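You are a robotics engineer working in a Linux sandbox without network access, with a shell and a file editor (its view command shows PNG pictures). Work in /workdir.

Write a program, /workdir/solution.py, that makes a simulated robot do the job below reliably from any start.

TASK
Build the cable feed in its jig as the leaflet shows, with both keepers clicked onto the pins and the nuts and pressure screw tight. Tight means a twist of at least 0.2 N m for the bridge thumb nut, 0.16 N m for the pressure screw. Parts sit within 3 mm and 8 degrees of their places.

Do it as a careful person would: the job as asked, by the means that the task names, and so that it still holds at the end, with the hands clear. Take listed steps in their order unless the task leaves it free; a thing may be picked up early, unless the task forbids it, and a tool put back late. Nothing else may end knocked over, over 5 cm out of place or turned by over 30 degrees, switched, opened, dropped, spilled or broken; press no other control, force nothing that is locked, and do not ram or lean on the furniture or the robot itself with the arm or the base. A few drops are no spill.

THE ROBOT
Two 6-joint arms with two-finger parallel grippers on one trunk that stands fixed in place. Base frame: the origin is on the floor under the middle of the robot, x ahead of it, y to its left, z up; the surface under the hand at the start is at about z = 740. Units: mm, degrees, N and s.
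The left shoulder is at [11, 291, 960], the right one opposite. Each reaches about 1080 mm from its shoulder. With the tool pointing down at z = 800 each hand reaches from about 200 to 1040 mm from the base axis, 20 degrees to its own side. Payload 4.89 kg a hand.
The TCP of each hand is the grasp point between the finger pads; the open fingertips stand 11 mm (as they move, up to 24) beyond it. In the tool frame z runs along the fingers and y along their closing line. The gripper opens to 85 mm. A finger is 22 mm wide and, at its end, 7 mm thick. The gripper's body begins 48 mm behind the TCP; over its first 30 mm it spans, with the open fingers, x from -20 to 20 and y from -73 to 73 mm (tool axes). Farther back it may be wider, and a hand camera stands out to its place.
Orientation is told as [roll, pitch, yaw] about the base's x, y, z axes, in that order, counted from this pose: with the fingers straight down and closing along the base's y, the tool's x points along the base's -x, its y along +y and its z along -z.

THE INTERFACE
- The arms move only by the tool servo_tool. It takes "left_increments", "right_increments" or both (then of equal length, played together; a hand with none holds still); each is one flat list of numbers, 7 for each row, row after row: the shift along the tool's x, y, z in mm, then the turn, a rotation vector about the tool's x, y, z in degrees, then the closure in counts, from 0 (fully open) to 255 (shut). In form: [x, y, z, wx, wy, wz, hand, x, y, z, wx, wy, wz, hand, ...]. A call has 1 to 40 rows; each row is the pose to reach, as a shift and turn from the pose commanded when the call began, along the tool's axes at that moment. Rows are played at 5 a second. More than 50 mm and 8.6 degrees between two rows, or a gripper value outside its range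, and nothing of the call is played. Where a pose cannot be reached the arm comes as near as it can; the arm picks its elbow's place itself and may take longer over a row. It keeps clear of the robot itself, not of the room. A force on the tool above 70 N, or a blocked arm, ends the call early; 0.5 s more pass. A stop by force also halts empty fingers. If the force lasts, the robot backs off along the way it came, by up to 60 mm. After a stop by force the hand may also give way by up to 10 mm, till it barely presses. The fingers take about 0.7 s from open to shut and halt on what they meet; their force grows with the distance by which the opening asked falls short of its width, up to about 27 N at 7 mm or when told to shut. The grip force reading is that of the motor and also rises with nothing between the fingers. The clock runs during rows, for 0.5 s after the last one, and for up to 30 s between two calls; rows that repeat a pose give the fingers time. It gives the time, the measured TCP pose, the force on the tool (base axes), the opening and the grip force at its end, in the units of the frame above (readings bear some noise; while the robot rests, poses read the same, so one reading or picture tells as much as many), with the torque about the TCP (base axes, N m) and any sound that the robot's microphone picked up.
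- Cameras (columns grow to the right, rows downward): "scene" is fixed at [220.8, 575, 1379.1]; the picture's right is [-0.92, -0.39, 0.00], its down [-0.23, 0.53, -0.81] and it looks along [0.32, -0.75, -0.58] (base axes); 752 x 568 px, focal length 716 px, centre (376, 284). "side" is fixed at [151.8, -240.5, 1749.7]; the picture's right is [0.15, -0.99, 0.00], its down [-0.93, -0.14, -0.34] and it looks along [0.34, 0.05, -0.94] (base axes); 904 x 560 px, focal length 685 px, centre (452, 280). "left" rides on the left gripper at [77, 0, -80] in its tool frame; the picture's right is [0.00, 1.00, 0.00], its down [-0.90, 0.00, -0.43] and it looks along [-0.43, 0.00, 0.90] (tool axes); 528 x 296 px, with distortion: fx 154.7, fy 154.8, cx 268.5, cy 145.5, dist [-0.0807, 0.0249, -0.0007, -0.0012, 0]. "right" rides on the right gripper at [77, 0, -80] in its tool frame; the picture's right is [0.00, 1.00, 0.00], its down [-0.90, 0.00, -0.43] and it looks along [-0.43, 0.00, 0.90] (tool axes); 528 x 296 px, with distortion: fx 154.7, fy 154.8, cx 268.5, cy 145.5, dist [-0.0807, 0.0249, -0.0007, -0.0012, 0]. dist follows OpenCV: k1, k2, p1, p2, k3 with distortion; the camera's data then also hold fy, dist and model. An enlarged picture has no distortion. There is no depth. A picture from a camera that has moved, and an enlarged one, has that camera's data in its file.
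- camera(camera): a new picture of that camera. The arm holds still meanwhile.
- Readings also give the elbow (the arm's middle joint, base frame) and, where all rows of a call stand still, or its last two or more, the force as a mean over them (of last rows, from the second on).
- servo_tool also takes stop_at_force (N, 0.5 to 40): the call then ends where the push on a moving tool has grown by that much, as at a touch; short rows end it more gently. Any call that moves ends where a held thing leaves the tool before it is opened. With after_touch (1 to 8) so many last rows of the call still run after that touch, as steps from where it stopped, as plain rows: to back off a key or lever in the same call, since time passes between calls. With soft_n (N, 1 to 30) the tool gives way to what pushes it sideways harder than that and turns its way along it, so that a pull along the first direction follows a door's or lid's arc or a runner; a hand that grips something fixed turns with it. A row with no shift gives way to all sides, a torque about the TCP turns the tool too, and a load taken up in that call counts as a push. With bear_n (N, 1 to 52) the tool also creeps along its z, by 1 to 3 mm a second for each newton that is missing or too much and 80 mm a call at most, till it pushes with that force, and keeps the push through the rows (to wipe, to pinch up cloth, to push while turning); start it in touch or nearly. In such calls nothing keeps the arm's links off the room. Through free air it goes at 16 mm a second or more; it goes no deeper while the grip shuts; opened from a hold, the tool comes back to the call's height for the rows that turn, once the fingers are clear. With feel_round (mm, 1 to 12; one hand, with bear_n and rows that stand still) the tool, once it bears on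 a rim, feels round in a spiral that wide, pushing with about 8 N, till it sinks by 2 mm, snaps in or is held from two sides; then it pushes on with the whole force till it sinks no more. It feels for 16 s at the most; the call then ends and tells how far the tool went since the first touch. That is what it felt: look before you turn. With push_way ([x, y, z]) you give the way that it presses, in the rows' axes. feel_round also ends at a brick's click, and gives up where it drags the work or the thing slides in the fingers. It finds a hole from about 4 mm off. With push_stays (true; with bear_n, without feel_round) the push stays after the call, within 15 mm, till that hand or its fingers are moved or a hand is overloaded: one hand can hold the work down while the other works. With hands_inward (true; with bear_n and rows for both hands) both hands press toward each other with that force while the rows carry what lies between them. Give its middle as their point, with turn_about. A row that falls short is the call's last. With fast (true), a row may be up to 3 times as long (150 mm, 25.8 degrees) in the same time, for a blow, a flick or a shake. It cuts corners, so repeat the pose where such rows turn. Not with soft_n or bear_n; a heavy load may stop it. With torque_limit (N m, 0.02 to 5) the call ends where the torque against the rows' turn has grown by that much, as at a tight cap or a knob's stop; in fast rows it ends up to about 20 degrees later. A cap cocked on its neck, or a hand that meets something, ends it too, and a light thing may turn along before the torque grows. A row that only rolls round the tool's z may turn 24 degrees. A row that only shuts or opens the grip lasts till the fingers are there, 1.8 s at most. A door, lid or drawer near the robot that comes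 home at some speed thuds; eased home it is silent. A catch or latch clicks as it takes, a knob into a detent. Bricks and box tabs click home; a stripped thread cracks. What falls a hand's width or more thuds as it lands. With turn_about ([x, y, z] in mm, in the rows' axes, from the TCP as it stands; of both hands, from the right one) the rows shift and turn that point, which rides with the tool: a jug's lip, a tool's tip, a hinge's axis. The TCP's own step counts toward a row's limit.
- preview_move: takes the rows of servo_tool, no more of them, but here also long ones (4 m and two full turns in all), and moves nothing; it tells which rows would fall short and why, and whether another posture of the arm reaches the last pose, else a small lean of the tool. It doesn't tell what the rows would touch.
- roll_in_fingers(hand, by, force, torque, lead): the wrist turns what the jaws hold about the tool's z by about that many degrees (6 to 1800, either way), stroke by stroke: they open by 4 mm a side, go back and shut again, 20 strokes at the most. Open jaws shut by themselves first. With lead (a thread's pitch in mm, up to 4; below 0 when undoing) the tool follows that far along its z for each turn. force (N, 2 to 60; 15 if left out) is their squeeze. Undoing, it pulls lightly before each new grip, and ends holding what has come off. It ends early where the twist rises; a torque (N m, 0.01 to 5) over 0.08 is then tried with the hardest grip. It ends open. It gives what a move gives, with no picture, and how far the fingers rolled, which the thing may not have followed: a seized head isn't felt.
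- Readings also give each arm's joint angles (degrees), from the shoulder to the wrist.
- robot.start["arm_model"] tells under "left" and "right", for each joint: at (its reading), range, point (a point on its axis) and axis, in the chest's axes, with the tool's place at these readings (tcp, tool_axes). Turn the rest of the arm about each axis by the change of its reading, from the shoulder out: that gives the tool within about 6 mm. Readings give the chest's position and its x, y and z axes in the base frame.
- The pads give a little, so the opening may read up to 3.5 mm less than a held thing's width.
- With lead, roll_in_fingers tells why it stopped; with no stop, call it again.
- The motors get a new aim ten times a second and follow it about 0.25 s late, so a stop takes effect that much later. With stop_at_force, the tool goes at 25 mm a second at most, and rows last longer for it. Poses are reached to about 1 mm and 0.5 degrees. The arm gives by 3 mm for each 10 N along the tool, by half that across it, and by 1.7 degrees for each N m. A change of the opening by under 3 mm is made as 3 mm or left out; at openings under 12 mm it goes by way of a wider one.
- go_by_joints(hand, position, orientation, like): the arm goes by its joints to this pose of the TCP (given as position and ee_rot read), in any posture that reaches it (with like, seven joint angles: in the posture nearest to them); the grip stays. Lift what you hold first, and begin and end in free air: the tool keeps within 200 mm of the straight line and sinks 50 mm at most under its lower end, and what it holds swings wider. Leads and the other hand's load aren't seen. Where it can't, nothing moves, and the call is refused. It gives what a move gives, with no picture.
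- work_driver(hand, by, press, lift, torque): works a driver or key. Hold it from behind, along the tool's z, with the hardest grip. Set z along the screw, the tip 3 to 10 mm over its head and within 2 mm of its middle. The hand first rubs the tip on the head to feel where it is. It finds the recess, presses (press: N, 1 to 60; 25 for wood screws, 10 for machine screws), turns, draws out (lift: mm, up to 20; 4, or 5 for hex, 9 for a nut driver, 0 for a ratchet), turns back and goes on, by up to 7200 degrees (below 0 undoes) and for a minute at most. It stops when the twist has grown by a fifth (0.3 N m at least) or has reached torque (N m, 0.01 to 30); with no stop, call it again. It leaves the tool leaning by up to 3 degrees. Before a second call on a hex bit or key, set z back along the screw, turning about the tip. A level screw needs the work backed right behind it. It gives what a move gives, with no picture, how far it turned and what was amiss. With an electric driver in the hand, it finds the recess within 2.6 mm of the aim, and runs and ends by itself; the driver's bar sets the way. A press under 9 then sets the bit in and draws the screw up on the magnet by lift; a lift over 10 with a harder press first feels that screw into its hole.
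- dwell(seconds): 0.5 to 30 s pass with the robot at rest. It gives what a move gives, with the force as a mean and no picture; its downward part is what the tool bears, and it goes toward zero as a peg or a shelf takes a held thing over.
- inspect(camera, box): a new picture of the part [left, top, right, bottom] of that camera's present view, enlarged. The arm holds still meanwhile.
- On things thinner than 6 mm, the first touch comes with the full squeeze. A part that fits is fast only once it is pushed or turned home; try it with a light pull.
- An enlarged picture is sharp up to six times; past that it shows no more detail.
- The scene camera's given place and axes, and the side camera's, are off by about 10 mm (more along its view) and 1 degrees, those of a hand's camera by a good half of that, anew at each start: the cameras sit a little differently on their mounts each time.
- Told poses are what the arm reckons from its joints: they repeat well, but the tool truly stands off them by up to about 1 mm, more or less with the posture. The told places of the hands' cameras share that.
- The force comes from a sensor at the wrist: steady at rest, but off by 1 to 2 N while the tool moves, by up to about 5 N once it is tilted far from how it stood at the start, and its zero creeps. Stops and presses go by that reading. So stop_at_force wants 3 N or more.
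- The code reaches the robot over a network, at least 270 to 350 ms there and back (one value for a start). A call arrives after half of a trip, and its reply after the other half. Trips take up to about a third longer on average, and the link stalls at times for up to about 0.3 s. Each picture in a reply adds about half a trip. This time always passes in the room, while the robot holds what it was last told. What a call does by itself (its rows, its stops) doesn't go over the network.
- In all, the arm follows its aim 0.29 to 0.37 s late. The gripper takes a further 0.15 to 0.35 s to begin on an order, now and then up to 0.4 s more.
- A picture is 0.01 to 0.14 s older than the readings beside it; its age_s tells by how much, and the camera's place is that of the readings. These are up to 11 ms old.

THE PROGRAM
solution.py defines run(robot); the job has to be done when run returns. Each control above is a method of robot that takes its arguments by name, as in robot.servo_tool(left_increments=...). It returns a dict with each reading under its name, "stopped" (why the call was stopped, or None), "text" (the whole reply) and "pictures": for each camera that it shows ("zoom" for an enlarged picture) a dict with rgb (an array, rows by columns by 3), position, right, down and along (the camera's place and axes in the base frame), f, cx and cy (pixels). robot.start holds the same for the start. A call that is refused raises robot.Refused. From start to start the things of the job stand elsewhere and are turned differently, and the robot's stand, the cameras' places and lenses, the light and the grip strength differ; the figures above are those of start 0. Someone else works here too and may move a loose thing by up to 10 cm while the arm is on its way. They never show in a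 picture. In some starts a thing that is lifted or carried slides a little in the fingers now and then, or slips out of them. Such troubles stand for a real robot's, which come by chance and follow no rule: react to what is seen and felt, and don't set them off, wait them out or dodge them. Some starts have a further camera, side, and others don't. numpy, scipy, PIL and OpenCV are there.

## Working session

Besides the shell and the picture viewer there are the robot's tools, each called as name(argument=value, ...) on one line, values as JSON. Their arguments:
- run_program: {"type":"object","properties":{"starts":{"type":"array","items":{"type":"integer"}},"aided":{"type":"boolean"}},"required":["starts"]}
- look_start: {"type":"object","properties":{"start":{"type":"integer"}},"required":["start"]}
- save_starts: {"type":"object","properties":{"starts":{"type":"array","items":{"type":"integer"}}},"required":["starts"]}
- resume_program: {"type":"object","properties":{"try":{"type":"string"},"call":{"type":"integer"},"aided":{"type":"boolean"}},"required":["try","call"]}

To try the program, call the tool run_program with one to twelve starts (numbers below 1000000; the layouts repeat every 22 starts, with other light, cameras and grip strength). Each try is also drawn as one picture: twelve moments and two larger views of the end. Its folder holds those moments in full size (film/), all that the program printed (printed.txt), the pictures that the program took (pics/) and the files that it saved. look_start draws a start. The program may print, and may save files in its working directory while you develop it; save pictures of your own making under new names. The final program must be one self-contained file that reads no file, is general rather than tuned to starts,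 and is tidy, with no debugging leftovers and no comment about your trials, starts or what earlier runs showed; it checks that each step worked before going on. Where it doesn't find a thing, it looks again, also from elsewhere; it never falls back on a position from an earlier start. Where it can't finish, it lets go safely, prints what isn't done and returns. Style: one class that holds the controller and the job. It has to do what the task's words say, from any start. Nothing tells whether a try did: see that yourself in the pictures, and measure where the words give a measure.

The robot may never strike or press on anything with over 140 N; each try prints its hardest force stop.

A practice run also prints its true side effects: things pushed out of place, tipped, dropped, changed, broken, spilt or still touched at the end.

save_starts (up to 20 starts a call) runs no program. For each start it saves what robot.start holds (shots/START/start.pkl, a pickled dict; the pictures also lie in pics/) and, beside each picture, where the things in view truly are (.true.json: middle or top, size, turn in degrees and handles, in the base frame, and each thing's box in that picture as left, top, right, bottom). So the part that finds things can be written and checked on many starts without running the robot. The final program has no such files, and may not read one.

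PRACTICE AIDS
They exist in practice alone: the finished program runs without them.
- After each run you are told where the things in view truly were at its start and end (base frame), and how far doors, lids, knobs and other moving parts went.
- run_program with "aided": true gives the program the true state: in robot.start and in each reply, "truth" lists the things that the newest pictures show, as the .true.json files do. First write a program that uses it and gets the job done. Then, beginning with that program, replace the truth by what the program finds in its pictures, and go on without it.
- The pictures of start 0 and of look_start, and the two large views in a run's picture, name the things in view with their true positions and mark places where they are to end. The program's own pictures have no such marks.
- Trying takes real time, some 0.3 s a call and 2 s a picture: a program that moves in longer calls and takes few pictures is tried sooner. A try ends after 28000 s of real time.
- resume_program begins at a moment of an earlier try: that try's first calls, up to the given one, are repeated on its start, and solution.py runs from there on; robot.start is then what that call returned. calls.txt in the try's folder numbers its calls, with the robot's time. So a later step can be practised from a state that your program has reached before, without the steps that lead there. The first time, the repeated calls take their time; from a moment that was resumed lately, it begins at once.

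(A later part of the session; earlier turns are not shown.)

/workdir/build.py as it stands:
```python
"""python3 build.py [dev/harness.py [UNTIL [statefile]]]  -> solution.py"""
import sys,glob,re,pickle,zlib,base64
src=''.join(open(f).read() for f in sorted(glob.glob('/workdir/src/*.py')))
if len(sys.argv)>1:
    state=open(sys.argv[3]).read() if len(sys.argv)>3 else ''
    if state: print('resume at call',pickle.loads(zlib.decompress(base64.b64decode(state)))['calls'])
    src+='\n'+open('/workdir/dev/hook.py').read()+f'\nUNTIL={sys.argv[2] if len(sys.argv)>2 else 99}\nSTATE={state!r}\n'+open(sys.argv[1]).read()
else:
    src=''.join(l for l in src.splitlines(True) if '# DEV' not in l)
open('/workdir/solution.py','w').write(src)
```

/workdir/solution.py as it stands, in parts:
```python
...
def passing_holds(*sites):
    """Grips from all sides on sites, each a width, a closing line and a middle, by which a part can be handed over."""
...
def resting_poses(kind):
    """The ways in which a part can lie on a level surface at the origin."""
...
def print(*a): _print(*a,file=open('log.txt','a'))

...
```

```bash
cd /workdir && grep -h "^calib" runs/01[2-7]_*/log.txt | cut -c1-170 | sort -u | head -50; cat dev/t_calib.py | head -40
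```

```text
calib left 7 [  5.83   1.06 -13.74  -0.43  -0.04  -0.08] 0.78 jig at [ 459.92 -104.07  757.11] [ 0.01 -0.06  0.  ]
calib left 7 [ 0.23  2.13 -4.54 -0.09  0.05  0.3 ] 0.77 jig at [659.59  45.54 757.21] [-0.01 -0.1   0.01]
calib left 7 [ 0.23 -1.05  1.    0.37 -0.06  0.24] 0.78 jig at [659.29  -4.06 757.71] [ 0.07 -0.03  0.04]
calib left 7 [ 0.64  0.36  1.67 -0.52 -0.09 -0.04] 0.82 jig at [510.11 -54.04 756.13] [ 0.08 -0.02 -0.07]
calib left 7 [ 0.73  3.61  4.31  0.53  0.33 -0.17] 0.79 jig at [ 460.04 -105.64  756.94] [0.13 0.02 0.04]
calib left 7 [ 2.51 -2.57  1.27 -0.14  0.59  0.37] 0.81 jig at [659.77  44.55 756.64] [ 0.12  0.01 -0.1 ]
calib left 7 [ 2.56 -2.63  1.06 -0.18  0.57  0.44] 0.82 jig at [659.77  44.56 756.78] [ 0.13 -0.03 -0.15]
calib left 7 [ 3.93 -3.96 -6.28 -0.49 -0.42  0.59] 0.82 jig at [609.6   44.66 756.64] [ 0.05 -0.05 -0.12]
calib left 7 [-0.04 -0.23 10.84  0.05 -0.42 -0.54] 0.85 jig at [460.45  -5.51 757.41] [ 0.04 -0.03 -0.02]
calib left 7 [-0.58 -4.52  4.   -0.09  0.62 -0.46] 0.82 jig at [659.    45.92 757.47] [ 0.08 -0.01 -0.05]
calib left 7 [-0.91 -3.47 -1.97  0.26 -0.06 -0.27] 0.8 jig at [511.52 -55.21 757.24] [-0.02 -0.05 -0.13]
calib left 7 [-1.18 -1.55 -1.54 -0.18 -0.4   0.3 ] 0.8 jig at [609.37  44.83 756.76] [-0.05  0.02  0.13]
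calib left 7 [-1.27 -1.76 -1.57 -0.23 -0.38  0.28] 0.8 jig at [609.38  44.78 756.7 ] [-0.04  0.    0.13]
calib left 7 [-1.28  3.77  6.65 -0.17  0.01  0.16] 0.77 jig at [609.54  43.47 757.18] [-0.1  -0.01  0.12]
calib left 7 [-10.01  -0.14  -5.32  -0.14   0.07   0.85] 0.79 jig at [609.64  43.51 757.29] [ 0.05 -0.07 -0.13]
calib left 7 [-2.12  0.62 -7.33  0.23 -0.26  0.22] 0.81 jig at [559.91  -4.06 757.95] [ 0.06 -0.07 -0.03]
calib left 7 [-3.63 -4.67  3.81  0.01  0.54  0.39] 0.76 jig at [510.32 -55.12 756.87] [ 0.1  -0.03 -0.06]
calib left 7 [-3.89 -3.73 -2.87 -0.06 -0.24 -0.09] 0.83 jig at [ 560.36 -104.42  756.37] [-0.01  0.07  0.12]
calib left 7 [-4.48  2.79 -0.55  0.09 -0.85  0.09] 0.82 jig at [510.82 -54.99 757.84] [ 0.05 -0.07 -0.11]
calib left 7 [-4.54 -0.85  5.71  0.12 -0.48  0.21] 0.83 jig at [ 509.   -105.12  756.81] [ 0.02 -0.   -0.12]
calib left 7 [-5.97  0.6  -1.8   0.03  0.17 -0.41] 0.83 jig at [460.5  -55.02 757.  ] [ 0.06  0.01 -0.2 ]
calib pose (10.905342556017223, 4.003897726712971) clock: 13.8 | left_position: [738.7, 0.5, 912.8] | left_ee_rot: [-0.2, 26.0, -0.1] | left_wrist_force: [-0.3, 0.3, 0.0]
calib pose (11.092757311457866, 13.825530432695771) clock: 71.1 | left_position: [510.5, 473.5, 1068.5] | left_ee_rot: [-0.2, 0.0, -0.3] | left_wrist_force: [0.2, 0.7, -0
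calib pose (11.326880845128832, 13.681670588947924) clock: 75.3 | left_position: [510.9, 474.5, 1067.9] | left_ee_rot: [0.0, 0.3, -0.3] | left_wrist_force: [0.0, 0.2, -0.
calib pose (18.74638981993969, 7.303037684487799) clock: 56.7 | left_position: [558.9, 475.5, 1068.4] | left_ee_rot: [0.0, -0.1, 0.0] | left_wrist_force: [-0.6, 0.1, 0.4]
calib pose (2.149562196359317, 0.5381268452617985) clock: 64.0 | left_position: [508.8, 475.0, 1066.7] | left_ee_rot: [0.0, 0.1, 0.1] | left_wrist_force: [-0.6, -0.6, -0.
calib pose (2.290413788438829, 0.6165261830984373) clock: 18.5 | left_position: [658.1, 58.8, 960.2] | left_ee_rot: [0.6, -0.1, 90.1] | left_wrist_force: [0.0, -0.1, 0.0]
calib pose (20.10739225583313, 7.9006318831048254) clock: 56.6 | left_position: [560.5, 474.6, 1067.3] | left_ee_rot: [-0.1, 0.1, -0.1] | left_wrist_force: [0.0, -0.3, -0
calib pose (24.548121773017808, 9.401516466412621) clock: 53.4 | left_position: [558.3, 475.3, 1068.0] | left_ee_rot: [-0.2, -0.2, -0.1] | left_wrist_force: [-0.6, 0.1, 0
calib pose (24.757936441588946, 33.01724739411738) clock: 73.2 | left_position: [558.9, 475.4, 1068.4] | left_ee_rot: [0.0, -0.1, 0.0] | left_wrist_force: [-0.1, 0.3, 0.0
calib pose (26.57328699514113, 34.59182402175407) clock: 74.0 | left_position: [560.5, 474.6, 1067.2] | left_ee_rot: [-0.1, 0.1, -0.1] | left_wrist_force: [0.1, -0.3, 0.1
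calib pose (3.400584387749841, 1.4035667075180949) clock: 53.8 | left_position: [510.8, 473.5, 1068.3] | left_ee_rot: [-0.2, 0.0, -0.3] | left_wrist_force: [0.4, 0.4, 0.0
calib pose (3.513040190775487, 1.8360494427873524) clock: 57.0 | left_position: [511.1, 474.4, 1067.9] | left_ee_rot: [0.1, 0.2, -0.3] | left_wrist_force: [1.0, -0.2, -0.
calib pose (3.6394891412959995, 1.7117234196782924) clock: 54.3 | left_position: [508.3, 473.5, 1068.1] | left_ee_rot: [0.1, -0.1, -0.1] | left_wrist_force: [-0.3, 0.1, 0
calib pose (3.7995699627789024, 1.4999999999999813) clock: 13.9 | left_position: [743.7, 37.5, 911.8] | left_ee_rot: [0.0, 28.5, 0.0] | left_wrist_force: [-1.0, -0.4, -0.
calib pose (31.069276496555943, 40.769173551014724) clock: 69.5 | left_position: [558.4, 475.3, 1067.9] | left_ee_rot: [-0.2, -0.2, -0.1] | left_wrist_force: [-0.2, -0.4,
calib pose (4.671278995684783, 2.0076358100476415) clock: 14.2 | left_position: [747.9, 44.2, 911.4] | left_ee_rot: [0.1, 28.0, 0.2] | left_wrist_force: [-0.6, 0.1, 1.4] 
calib pose (6.403979960966457, 7.0507535772265495) clock: 71.9 | left_position: [508.5, 473.4, 1068.0] | left_ee_rot: [0.1, -0.1, -0.2] | left_wrist_force: [0.0, 0.1, 0.0
calib pose (6.5094782332863845, 7.110347130054696) clock: 77.7 | left_position: [508.9, 475.0, 1066.7] | left_ee_rot: [0.0, 0.1, 0.1] | left_wrist_force: [-0.3, -0.1, 0.1
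calib pose (6.642997938494109, 3.0156359739216345) clock: 53.7 | left_position: [559.3, 425.4, 1069.2] | left_ee_rot: [0.3, 0.0, 0.1] | left_wrist_force: [0.0, -1.0, 0.3]
calib pose (7.164592329772474, 7.9913724962342165) clock: 71.0 | left_position: [558.9, 425.5, 1069.5] | left_ee_rot: [0.3, 0.0, 0.1] | left_wrist_force: [0.8, -0.3, -0.1
calib right 7 [ 1.95  6.38 26.12  0.49 -0.95  2.17] 0.57 jig at [608.51  44.37 754.28] [ 0.29  0.1  -2.25]
calib right 7 [ 2.15 -6.74  2.34 -0.19  0.2   0.42] 0.75 jig at [510.47 -55.37 757.59] [ 0.01 -0.07 -0.24]
calib right 7 [ 2.54  0.17  8.71  0.24 -0.55  0.42] 0.84 jig at [609.56  46.24 757.82] [ 0.1  -0.04 -0.24]
calib right 7 [ 2.78 -3.59 -6.59  0.15 -0.05 -0.45] 0.81 jig at [460.13  -5.02 757.43] [-0.06 -0.04 -0.01]
calib right 7 [ 2.92  3.37  5.9  -0.11 -0.25  0.73] 0.84 jig at [560.24  -5.21 757.4 ] [ 0.01 -0.02 -0.01]
calib right 7 [ 4.58 -4.25 -8.06 -0.22 -0.04  0.69] 0.82 jig at [659.91  45.05 757.84] [ 0.05 -0.05 -0.06]
calib right 7 [ 5.11 -1.09 -2.21 -0.17 -0.07 -0.04] 0.82 jig at [ 459.62 -104.55  757.66] [ 0.09 -0.05 -0.23]
calib right 7 [-0.23 -1.04  0.48 -0.09 -0.47 -0.24] 0.8 jig at [ 460.25 -105.68  757.22] [-0.02  0.    0.01]
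calib right 7 [-0.24 -4.24  8.81  0.23  0.26  0.34] 0.77 jig at [509.07 -55.27 756.01] [-0.04  0.09  0.01]
from lib import *
def pic(f):
    d=json.load(open(f)); d['rgb']=cv2.imread(f[:-4]+'png')[:,:,::-1].copy(); return d
MOUNT=nudge([76.3,0,-80.4,-19.9,-20,88.4])
class Off(CableFeed):
    def __init__(s,files): s.files=iter(files); s.views=[]; s.reply={'text':''}
    def move(s,*a,**k): return True
    def track(s,*a): pass
    def tool(s,h): return np.eye(4)
    def aimed(s,h): return np.eye(4)
    def look(s,hand,point,span):
        v=make_view(pic(next(s.files))); v.eye,v.wood,v.point=hand.base@v.told@hand.lens,hand.wood,np.array(point,float)
        v.hand=gripper(85).jaws,hand.base@v.told@inverse(MOUNT); s.views.append(v); return v
if __name__=='__main__':
  for d in sys.argv[2:]:
    F=sorted(glob.glob(d+'/pics/*_zoom.json'))
    for k in map(int,sys.argv[1]):
        j=Off(F[8*k:8*k+8]); h=Record(name='lr'[k],side=1-2*k,base=np.eye(4),lens=np.eye(4),wood=None,mount=MOUNT)
        j.find_bench(h); b0=h.base; print(d,'board',inverse(h.base)[:3,3],turn_of(inverse(h.base)))
        j.calibrate(h)
        ims=[]
        for v in j.views[1:]:
            v.eye=h.base@v.told@h.lens; v.hand=(v.hand[0],h.base@v.told@inverse(MOUNT)); ims.append(draw(v,[(JIG,np.eye(4))]))
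        tile(ims,3)
```

```bash
cd /workdir && grep -n -B6 -A6 "slipped out" runs/01[2-7]_*/log.txt | cut -c1-260 | grep -v "   fits\|watch" | head -80
```

```text
runs/014_start19/log.txt-9-last look 1.05 0.83 [-0.19  0.2   0.03] [-0.03 -0.06 -0.  ]
runs/014_start19/log.txt-10-  call 63 left {'stop_at_force': 7} at [-179.93   62.66   10.26] off aim [ 0.45 -0.    0.51] F [-0.1  0.5  0.6] w 49.1 | 
runs/014_start19/log.txt-11-clasp lower roller 36 35.5
runs/014_start19/log.txt-12-in hand [0.81, 0.81, 0.7] [ 0.2  -0.69  0.27] [-0.01 -0.64  0.  ]
runs/014_start19/log.txt-13-meeting 0 [-110.     74.06  254.22  -44.68    0.      0.    -90.  ] [-110.69    8.73  295.99   44.68   -0.      0.      0.01]
runs/014_start19/log.txt-14-  call 69 left {} at [-180.75   63.14  111.46] off aim [ -70.75  -10.92 -142.76] F [ 0.1  0.6 -0.1] w 0.0 | stopped in row 4 (left hand): the held thing left the tool; the commanded pose is now the 
runs/014_start19/log.txt:15:Trouble: the lower roller slipped out of the fingers.
runs/014_start19/log.txt-16-seated lower roller 0.57 0.31 [-0.4  -0.16 -1.17] [ 0.   -1.03 -0.59]
runs/014_start19/log.txt-17-seated lower roller 0.58 0.3 [-0.66 -0.16 -1.21] [-0.   -0.87 -0.36]
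runs/014_start19/log.txt-18-survey 0 [('bridge', [87, -185, 11], 1.0, 1.18), ('yoke', [-101, -161, 8], 1.0, 1.17), ('screw', [-2, -298, 35], 1.0, 1.0), ('hood', [-97, -276, 10], 1.0, 1.26), ('sleeve', [70, -287, 27], 1.0, 1.21), ('sleeve', [-4, -96, 27], 1.0, 
runs/014_start19/log.txt-19-examine lower roller -> lower roller [-182.9    68.35   -7.1 ] [1. 0. 0.] 1.12 0.78
runs/014_start19/log.txt-20-plan left pass 1.2 50 [-182.9    68.35    9.72    0.      0.      0.     -0.53]
runs/014_start19/log.txt-21-last look 1.05 0.83 [-0.33 -0.    0.03] [-0.02 -0.05 -0.  ]
--
runs/014_start19/log.txt-66-plan left fit 0.0 30 [-22.86 174.41  31.15   0.     0.     0.     0.  ]
runs/014_start19/log.txt-67-last look 0.83 0.74 [-0.1  -0.15 -0.02] [-0.   -0.05 -0.81]
runs/014_start19/log.txt-68-  call 184 left {'stop_at_force': 7} at [-22.46 174.82  31.04] off aim [ 0.51  0.04 -0.05] F [ 0.8 -0.6  1. ] w 29.2 | 
runs/014_start19/log.txt-69-clasp axle pin 16 15.6
runs/014_start19/log.txt-70-twin [-37.   -21.    49.15   0.     0.     0.     0.  ] room 1.0
runs/014_start19/log.txt-71-  call 187 left {} at [-81.15  47.71 186.19] off aim [ 31.85  68.71 137.04] F [ 0.8  0.8 -0.2] w 0.0 | stopped in row 12 (left hand): the held thing left the tool; the commanded pose is now the
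runs/014_start19/log.txt:72:Trouble: the axle pin slipped out of the fingers.
runs/014_start19/log.txt-73-seated axle pin 0.29 0.27 [-0.56 -0.41 -0.52] [-0.   -0.89  0.13]
runs/014_start19/log.txt-74-seated axle pin 0.24 0.3 [0.34 0.06 0.06] [ 0.   -0.76  0.11]
runs/014_start19/log.txt-75-survey 0 [('bridge', [87, -185, 11], 1.0, 1.15), ('yoke', [-101, -161, 8], 1.0, 1.16), ('screw', [-2, -298, 35], 1.0, 0.98), ('hood', [-97, -276, 10], 1.0, 1.24), ('sleeve', [70, -287, 27], 1.0, 1.2), ('sleeve', [-4, -96, 27], 1.0, 
runs/014_start19/log.txt-76-examine axle pin -> axle pin [-21.16  94.55   5.91] [-0.08 -0.    1.  ] 0.86 0.67
runs/014_start19/log.txt-77-Trouble: the axle pin cannot be got at.
runs/014_start19/log.txt-78-seated axle pin 0.24 0.28 [-0.57 -0.04 -0.54] [ 0.   -0.52 -0.14]
--
runs/014_start3/log.txt-7-examine lower roller -> lower roller [-110.34   74.41   17.84] [ 0. -0.  1.] 0.87 0.7
runs/014_start3/log.txt-8-plan left fit 1.0 34 [-110.34   74.41   48.86    0.      0.      0.    -61.68]
runs/014_start3/log.txt-9-last look 0.8 0.87 [-0.16 -0.17  0.05] [ 0.   -0.01 -0.28]
runs/014_start3/log.txt-10-  call 63 left {'stop_at_force': 7} at [-110.92   74.58   48.96] off aim [-0.41  0.35  0.05] F [ 0.  -0.8  0.5] w 33.4 | 
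runs/014_start3/log.txt-11-clasp lower roller 20 20.1
runs/014_start3/log.txt-12-  call 65 left {} at [-110.83   74.46   72.46] off aim [-0.32  0.23 -0.45] F [-0.2  0.  -0.3] w 0.0 | stopped in row 4 (left hand): the held thing left the tool; the commanded pose is now the 
runs/014_start3/log.txt:13:Trouble: the lower roller slipped out of the fingers.
runs/014_start3/log.txt-14-seated lower roller 0.52 0.29 [-0.44 -0.31 -1.48] [ 0.   -0.68 -0.41]
runs/014_start3/log.txt-15-seated lower roller 0.57 0.29 [-0.71 -0.31 -1.5 ] [ 0.   -0.68 -0.34]
runs/014_start3/log.txt-16-survey 0 [('bridge', [84, -186, 11], 1.0, 1.07), ('yoke', [-124, -67, 8], 1.0, 1.0), ('screw', [-5, -299, 32], 1.0, 0.9), ('hood', [-127, -358, -3], 1.0, 1.0), ('sleeve', [-131, -249, 27], 1.0, 1.14), ('sleeve', [-120, -145, 27], 1.0
runs/014_start3/log.txt-17-examine lower roller -> lower roller [-113.08   78.86   17.84] [ 0. -0.  1.] 0.85 0.73
runs/014_start3/log.txt-18-plan left fit 1.0 34 [-113.08   78.86   48.86    0.      0.      0.    -61.51]
runs/014_start3/log.txt-19-last look 0.83 0.84 [ 0.03 -0.35  0.06] [ 0.01 -0.01 -0.28]
runs/014_start3/log.txt-20-  call 96 left {'stop_at_force': 7} at [-113.21   78.59   48.47] off aim [-0.15  0.08 -0.45] F [-0.3 -0.3 -0.2] w 33.8 | 
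runs/014_start3/log.txt-21-clasp lower roller 20 20.1
runs/014_start3/log.txt-22-twin [-0.   21.   61.22  0.    0.    0.   90.  ] room 1.7
runs/014_start3/log.txt-23-  SOUND 99 heard: thud
runs/014_start3/log.txt-24-  call 99 left {} at [-89.89  67.01 208.96] off aim [-89.89  46.01 102.74] F [-1.1 -0.7 -0.5] w 0.0 | stopped in row 12 (left hand): the held thing left the tool; the commanded pose is now the
runs/014_start3/log.txt:25:Trouble: the lower roller slipped out of the fingers.
runs/014_start3/log.txt-26-seated lower roller 0.54 0.3 [-0.53 -0.04 -1.96] [ 0.   -0.68 -0.47]
runs/014_start3/log.txt-27-seated lower roller 0.59 0.31 [-0.95 -0.04 -1.95] [ 0.   -0.44 -0.23]
runs/014_start3/log.txt-28-survey 0 [('bridge', [84, -186, 11], 1.0, 1.1), ('yoke', [-124, -68, 8], 1.0, 0.99), ('screw', [-5, -299, 35], 1.0, 0.92), ('hood', [-127, -360, -7], 1.0, 1.0), ('sleeve', [-130, -249, 27], 1.0, 1.12), ('sleeve', [-119, -145, 27], 1.
runs/014_start3/log.txt-29-examine lower roller -> lower roller [-99.28  70.23  17.84] [0. 0. 1.] 1.0 0.69
runs/014_start3/log.txt-30-plan left fit 0.7 34 [-99.28  70.23  48.86   0.     0.     0.   -43.33]
runs/014_start3/log.txt-31-last look 0.82 0.73 [-0.   -0.27  0.04] [ 0.   -0.    0.26]
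--
runs/014_start4/log.txt-19-plan left fit 1.5 34 [-130.88  229.33   49.27    4.94    5.57    0.    -34.39]
runs/014_start4/log.txt-20-last look 0.78 0.83 [-0.29 -0.23 -0.01] [-0.01  0.01 -0.19]
runs/014_start4/log.txt-21-  call 86 left {'stop_at_force': 7} at [-131.29  229.48   49.42] off aim [-0.12  0.39  0.16] F [ 0.1 -0.4  0.2] w 33.6 | 
runs/014_start4/log.txt-22-clasp lower roller 20 20.0
runs/014_start4/log.txt-23-twin [ -0.   -21.    61.22   0.     0.     0.   -90.  ] room 1.7
runs/014_start4/log.txt-24-  call 89 left {} at [-131.36  229.48  164.42] off aim [-131.36  250.48   58.2 ] F [-0.5 -0.3  0.1] w 0.0 | stopped in row 5 (left hand): the held thing left the tool; the commanded pose is now the 
runs/014_start4/log.txt:25:Trouble: the lower roller slipped out of the fingers.
runs/014_start4/log.txt-26-seated lower roller 0.56 0.31 [-0.5  -0.02 -1.91] [ 0.   -1.12 -0.2 ]
runs/014_start4/log.txt-27-seated lower roller 0.56 0.3 [-0.83 -0.02 -1.88] [ 0.   -0.77 -0.09]
runs/014_start4/log.txt-28-survey 0 [('bridge', [85, -185, 11], 1.0, 1.17), ('yoke', [-102, -160, 8], 1.0, 1.21), ('screw', [-3, -298, 35], 1.0, 1.07), ('hood', [-87, -346, 5], 0.9, 1.26), ('sleeve', [103, -288, 27], 1.0, 1.22), ('sleeve', [58, -285, 27], 1.0,
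runs/014_start4/log.txt-29-examine lower roller -> lower roller [-138.74  224.04   17.84] [ 0. -0.  1.] 0.97 0.76
runs/014_start4/log.txt-30-plan left fit 0.6 34 [-138.74  224.04   48.86    0.      0.      0.    -33.47]
runs/014_start4/log.txt-31-last look 0.8 0.85 [-0.04 -0.07  0.02] [ 0.01 -0.   -0.21]
--
runs/014_start4/log.txt-57-examine axle pin -> axle pin [ 13.38 174.47  13.  ] [0. 0. 1.] 0.82 0.66
runs/014_start4/log.txt-58-plan left fit 0.0 30 [-23.12 174.47  31.15   0.     0.     0.     0.  ]
runs/014_start4/log.txt-59-last look 0.83 0.73 [-0.19 -0.08 -0.03] [-0.   -0.04 -0.74]
runs/014_start4/log.txt-60-  call 167 left {'stop_at_force': 7} at [-22.81 174.87  31.24] off aim [0.5  0.01 0.15] F [ 0.  -0.4  0. ] w 29.6 | 
runs/014_start4/log.txt-61-clasp axle pin 16 15.6
runs/014_start4/log.txt-62-  call 169 left {} at [-23.08 174.69  55.24] off aim [ 0.23 -0.17  0.15] F [-0.5 -0.6 -0.6] w 0.0 | stopped in row 4 (left hand): the held thing left the tool; the commanded pose is now the 
runs/014_start4/log.txt:63:Trouble: the axle pin slipped out of the fingers.
runs/014_start4/log.txt-64-seated axle pin 0.24 0.34 [0.08 0.13 0.14] [-0.   -0.4  -0.03]
runs/014_start4/log.txt-65-seated axle pin 0.22 0.32 [-0.3   0.45 -0.23] [ 0.   -1.79  0.02]
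runs/014_start4/log.txt-66-survey 0 [('bridge', [85, -185, 11], 1.0, 1.17), ('yoke', [-103, -160, 8], 1.0, 1.22), ('screw', [-3, -298, 35], 1.0, 1.02), ('hood', [-87, -345, 5], 0.9, 1.26), ('sleeve', [58, -285, 27], 1.0, 1.2), ('sleeve', [103, -288, 27], 1.0, 
runs/014_start4/log.txt-67-examine axle pin -> axle pin [ 20.88 174.61  15.24] [-0.19  0.    0.98] 0.81 0.66
runs/014_start4/log.txt-68-plan left fit 5.8 30 [-11.13 174.64  42.32   0.04  10.73   0.    -0.07]
```

```bash
cd /workdir && for f in runs/01[2-8]_*/log.txt; do awk -v f=$f '/^=== step/{s=$3" "$4" "$5} /^plan/{p=$0} /left the tool/{print f, s; print "      "substr(p,1,90); print "      "substr($0,1,150)}' $f; done; echo; for f in runs/01[2-8]_*/log.txt; do echo -n "$f: "; grep "^in hand" $f | sed 's/in hand \(\[[^]]*\]\|[0-9.]*\) //' | tr -d '[]' | awk '{m=sqrt($1*$1+$2*$2+$3*$3); a=sqrt($4*$4+$5*$5+$6*$6); if(m>2.5||a>3) printf "(%.1fmm %.0fdeg) ",m,a}'; echo " steps $(grep -c '^=== step' $f)"; done
```

```text
runs/014_start19/log.txt 0 lower roller
      plan left pass 1.2 50 [-180.17   62.46    9.72    0.      0.      0.     -1.2 ]
        call 69 left {} at [-180.75   63.14  111.46] off aim [ -70.75  -10.92 -142.76] F [ 0.1  0.6 -0.1] w 0.0 | stopped in row 4 (left hand): the held thi
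runs/014_start19/log.txt 3 axle pin
      plan left fit 0.0 30 [-22.86 174.41  31.15   0.     0.     0.     0.  ]
        call 187 left {} at [-81.15  47.71 186.19] off aim [ 31.85  68.71 137.04] F [ 0.8  0.8 -0.2] w 0.0 | stopped in row 12 (left hand): the held thing l
runs/014_start3/log.txt 0 lower roller
      plan left fit 1.0 34 [-110.34   74.41   48.86    0.      0.      0.    -61.68]
        call 65 left {} at [-110.83   74.46   72.46] off aim [-0.32  0.23 -0.45] F [-0.2  0.  -0.3] w 0.0 | stopped in row 4 (left hand): the held thing lef
runs/014_start3/log.txt 0 lower roller
      plan left fit 1.0 34 [-113.08   78.86   48.86    0.      0.      0.    -61.51]
        call 99 left {} at [-89.89  67.01 208.96] off aim [-89.89  46.01 102.74] F [-1.1 -0.7 -0.5] w 0.0 | stopped in row 12 (left hand): the held thing le
runs/014_start4/log.txt 1 lower roller
      plan left fit 1.5 34 [-130.88  229.33   49.27    4.94    5.57    0.    -34.39]
        call 89 left {} at [-131.36  229.48  164.42] off aim [-131.36  250.48   58.2 ] F [-0.5 -0.3  0.1] w 0.0 | stopped in row 5 (left hand): the held thi
runs/014_start4/log.txt 3 axle pin
      plan left fit 0.0 30 [-23.12 174.47  31.15   0.     0.     0.     0.  ]
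        call 169 left {} at [-23.08 174.69  55.24] off aim [ 0.23 -0.17  0.15] F [-0.5 -0.6 -0.6] w 0.0 | stopped in row 4 (left hand): the held thing left 
runs/014_start4/log.txt 12 post bushing
      plan left fit 0.0 36 [-64.59 374.71  23.43   0.     0.     0.    -1.55]
        call 545 left {} at [-27.35 191.4  197.74] off aim [  37.12 -183.24  164.52] F [-0.9 -0.4  0.3] w 0.0 | stopped in row 9 (left hand): the held thing
runs/017_start42/log.txt 14 roller hood
      plan right fit 3.2 46 [ -70.17 -364.     20.94   15.37    0.07    0.    -77.09]
        call 556 right {} at [ -70.   -363.88  122.11] off aim [ -70.   -363.88  -16.71] F [-0.7  0.  -0.7] w 0.0 | stopped in row 4 (right hand): the held 

runs/012_start0/log.txt: (4.3mm 0deg) (2.8mm 2deg) (2.6mm 6deg)  steps 17
runs/012_start3/log.txt:  steps 0
runs/012_start5/log.txt:  steps 0
runs/013_start0/log.txt:  steps 3
runs/014_start15/log.txt: (5.6mm 0deg) (2.9mm 1deg) (4.1mm 1deg) (7.2mm 1deg) (2.0mm 14deg) (3.3mm 7deg) (4.6mm 0deg)  steps 6
runs/014_start19/log.txt: (3.0mm 0deg)  steps 4
runs/014_start3/log.txt: (11.9mm 13deg) (3.1mm 0deg) (6.4mm 0deg)  steps 9
runs/014_start4/log.txt: (4.3mm 0deg) (3.9mm 1deg) (6.4mm 0deg) (6.6mm 7deg) (1.3mm 6deg)  steps 13
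runs/014_start5/log.txt: (3.0mm 0deg) (2.7mm 5deg)  steps 4
runs/014_start9/log.txt: (5.7mm 0deg) (3.0mm 0deg) (4.2mm 5deg) (5.4mm 0deg) (5.6mm 0deg) (4.3mm 1deg)  steps 3
runs/015_start9/log.txt:  steps 0
runs/016_start0/log.txt:  steps 1
runs/017_start25/log.txt: (3.1mm 0deg) (2.8mm 1deg)  steps 19
runs/017_start26/log.txt:  steps 0
runs/017_start27/log.txt: (5.2mm 0deg) (2.8mm 3deg) (6.3mm 9deg) (9.8mm 8deg) (20.8mm 27deg)  steps 3
runs/017_start28/log.txt:  steps 19
runs/017_start31/log.txt:  steps 0
runs/017_start33/log.txt: (3.5mm 1deg)  steps 19
runs/017_start34/log.txt:  steps 0
runs/017_start36/log.txt: (3.5mm 0deg) (3.7mm 1deg) (3.4mm 1deg) (6.0mm 1deg) (4.8mm 1deg)  steps 19
runs/017_start37/log.txt:  steps 0
runs/017_start40/log.txt: (4.8mm 1deg)  steps 19
runs/017_start41/log.txt: (1.6mm 3deg) (3.4mm 0deg) (5.1mm 0deg) (4.7mm 0deg) (5.6mm 0deg)  steps 2
runs/017_start42/log.txt: (4.6mm 0deg)  steps 19
runs/018_start33/log.txt:  steps 0
```

```bash
cd /workdir && cp -r src src_bak_018 && export OMP_NUM_THREADS=1 OPENBLAS_NUM_THREADS=1 && python3 build.py && python3 - <<'E'
import time
t=time.time()
import solution as s
print(time.time()-t); t=time.time()
for k in {k.name:k for k,_ in s.STEPS}.values():
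    s.resting_poses(k); a=time.time()-t; t=time.time(); h=s.passing_holds(*k.sites); print(k.name,len(k.lying),round(a,2),len(h),round(time.time()-t,2)); t=time.time()
E
awk 'length>120{print FILENAME": "FNR": "length}' solution.py | wc -l; cat dev/lib.py; ls dev
```

```text
0.535344123840332
lower roller 12 0.01 576 0.02
axle pin 43 0.03 1728 0.07
pin keeper 72 0.04 2304 0.09
spring sleeve 17 0.01 1152 0.05
cable guide 36 0.02 1728 0.07
roller yoke 160 0.16 1152 0.04
top roller 33 0.01 576 0.02
post bushing 20 0.01 1152 0.05
roller hood 126 0.09 1728 0.07
feed bridge 152 0.16 1152 0.05
thumb nut 18 0.01 1152 0.05
pressure screw 46 0.02 1152 0.05
26
import sys,glob,pickle,time,json
sys.path.insert(0,'/workdir')
exec(''.join(open(f).read() for f in sorted(glob.glob('/workdir/src/*.py'))))
np.set_printoptions(suppress=True, linewidth=200, precision=2)
def loadv(f):
    d=pickle.load(open(f,'rb')); v=Record(**d); v.smaller={}; v.smooth=np.log(cv2.GaussianBlur(v.rgb.astype(np.float32),(0,0),0.8)+25); v.hand=(gripper(v.width).jaws,v.tool); return v
def draw(v,items,s=1,screens=True,im=None):
    if im is None: im=cv2.resize(v.rgb[:,:,::-1].copy(),None,fx=s,fy=s,interpolation=cv2.INTER_CUBIC)
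    back=inverse(v.eye)
    for it in items:
        body,T=it[:2]; col=it[2] if len(it)>2 else (0,255,0)
        _,px,_,_=seen_edges(v,body,back@T,[(v.hand[0],back@v.hand[1])] if screens else ())
        for p in px:
            q=((p+.5)*s-.5).round().astype(int); im[q[1],q[0]]=col
            if s>1: im[q[1]+1,q[0]]=col;im[q[1],q[0]+1]=col
    cv2.putText(im,getattr(v,'name',''),(3,13),0,0.45,(0,0,255),1)
    return im
def tile(ims,cols,out='/workdir/pics/m.png'):
    h=max(i.shape[0] for i in ims);w=max(i.shape[1] for i in ims)
    ims=[np.pad(i,((0,h-i.shape[0]),(0,w-i.shape[1]),(0,0))) for i in ims]
    while len(ims)%cols: ims.append(np.zeros_like(ims[0]))
    cv2.imwrite(out,np.vstack([np.hstack(ims[i:i+cols]) for i in range(0,len(ims),cols)]))
ba.py
base0.py
dims.py
dims2.py
e1.py
e2.py
e3.py
edit.py
h_collect.py
h_guide.py
h_job.py
h_pin.py
hook.py
j0.pkl
jigfit.pkl
k0.pkl
kfit.py
lib.py
old_class.txt
ortho.py
sl.sh
steplog.sh
t1.py
t2.py
t3.py
t4.py
t5.py
t_calib.py
t_close.py
t_drop.py
t_hand.py
t_mount.py
t_pin.py
t_plan.py
t_screw.py
t_seat.py
t_survey.py
```

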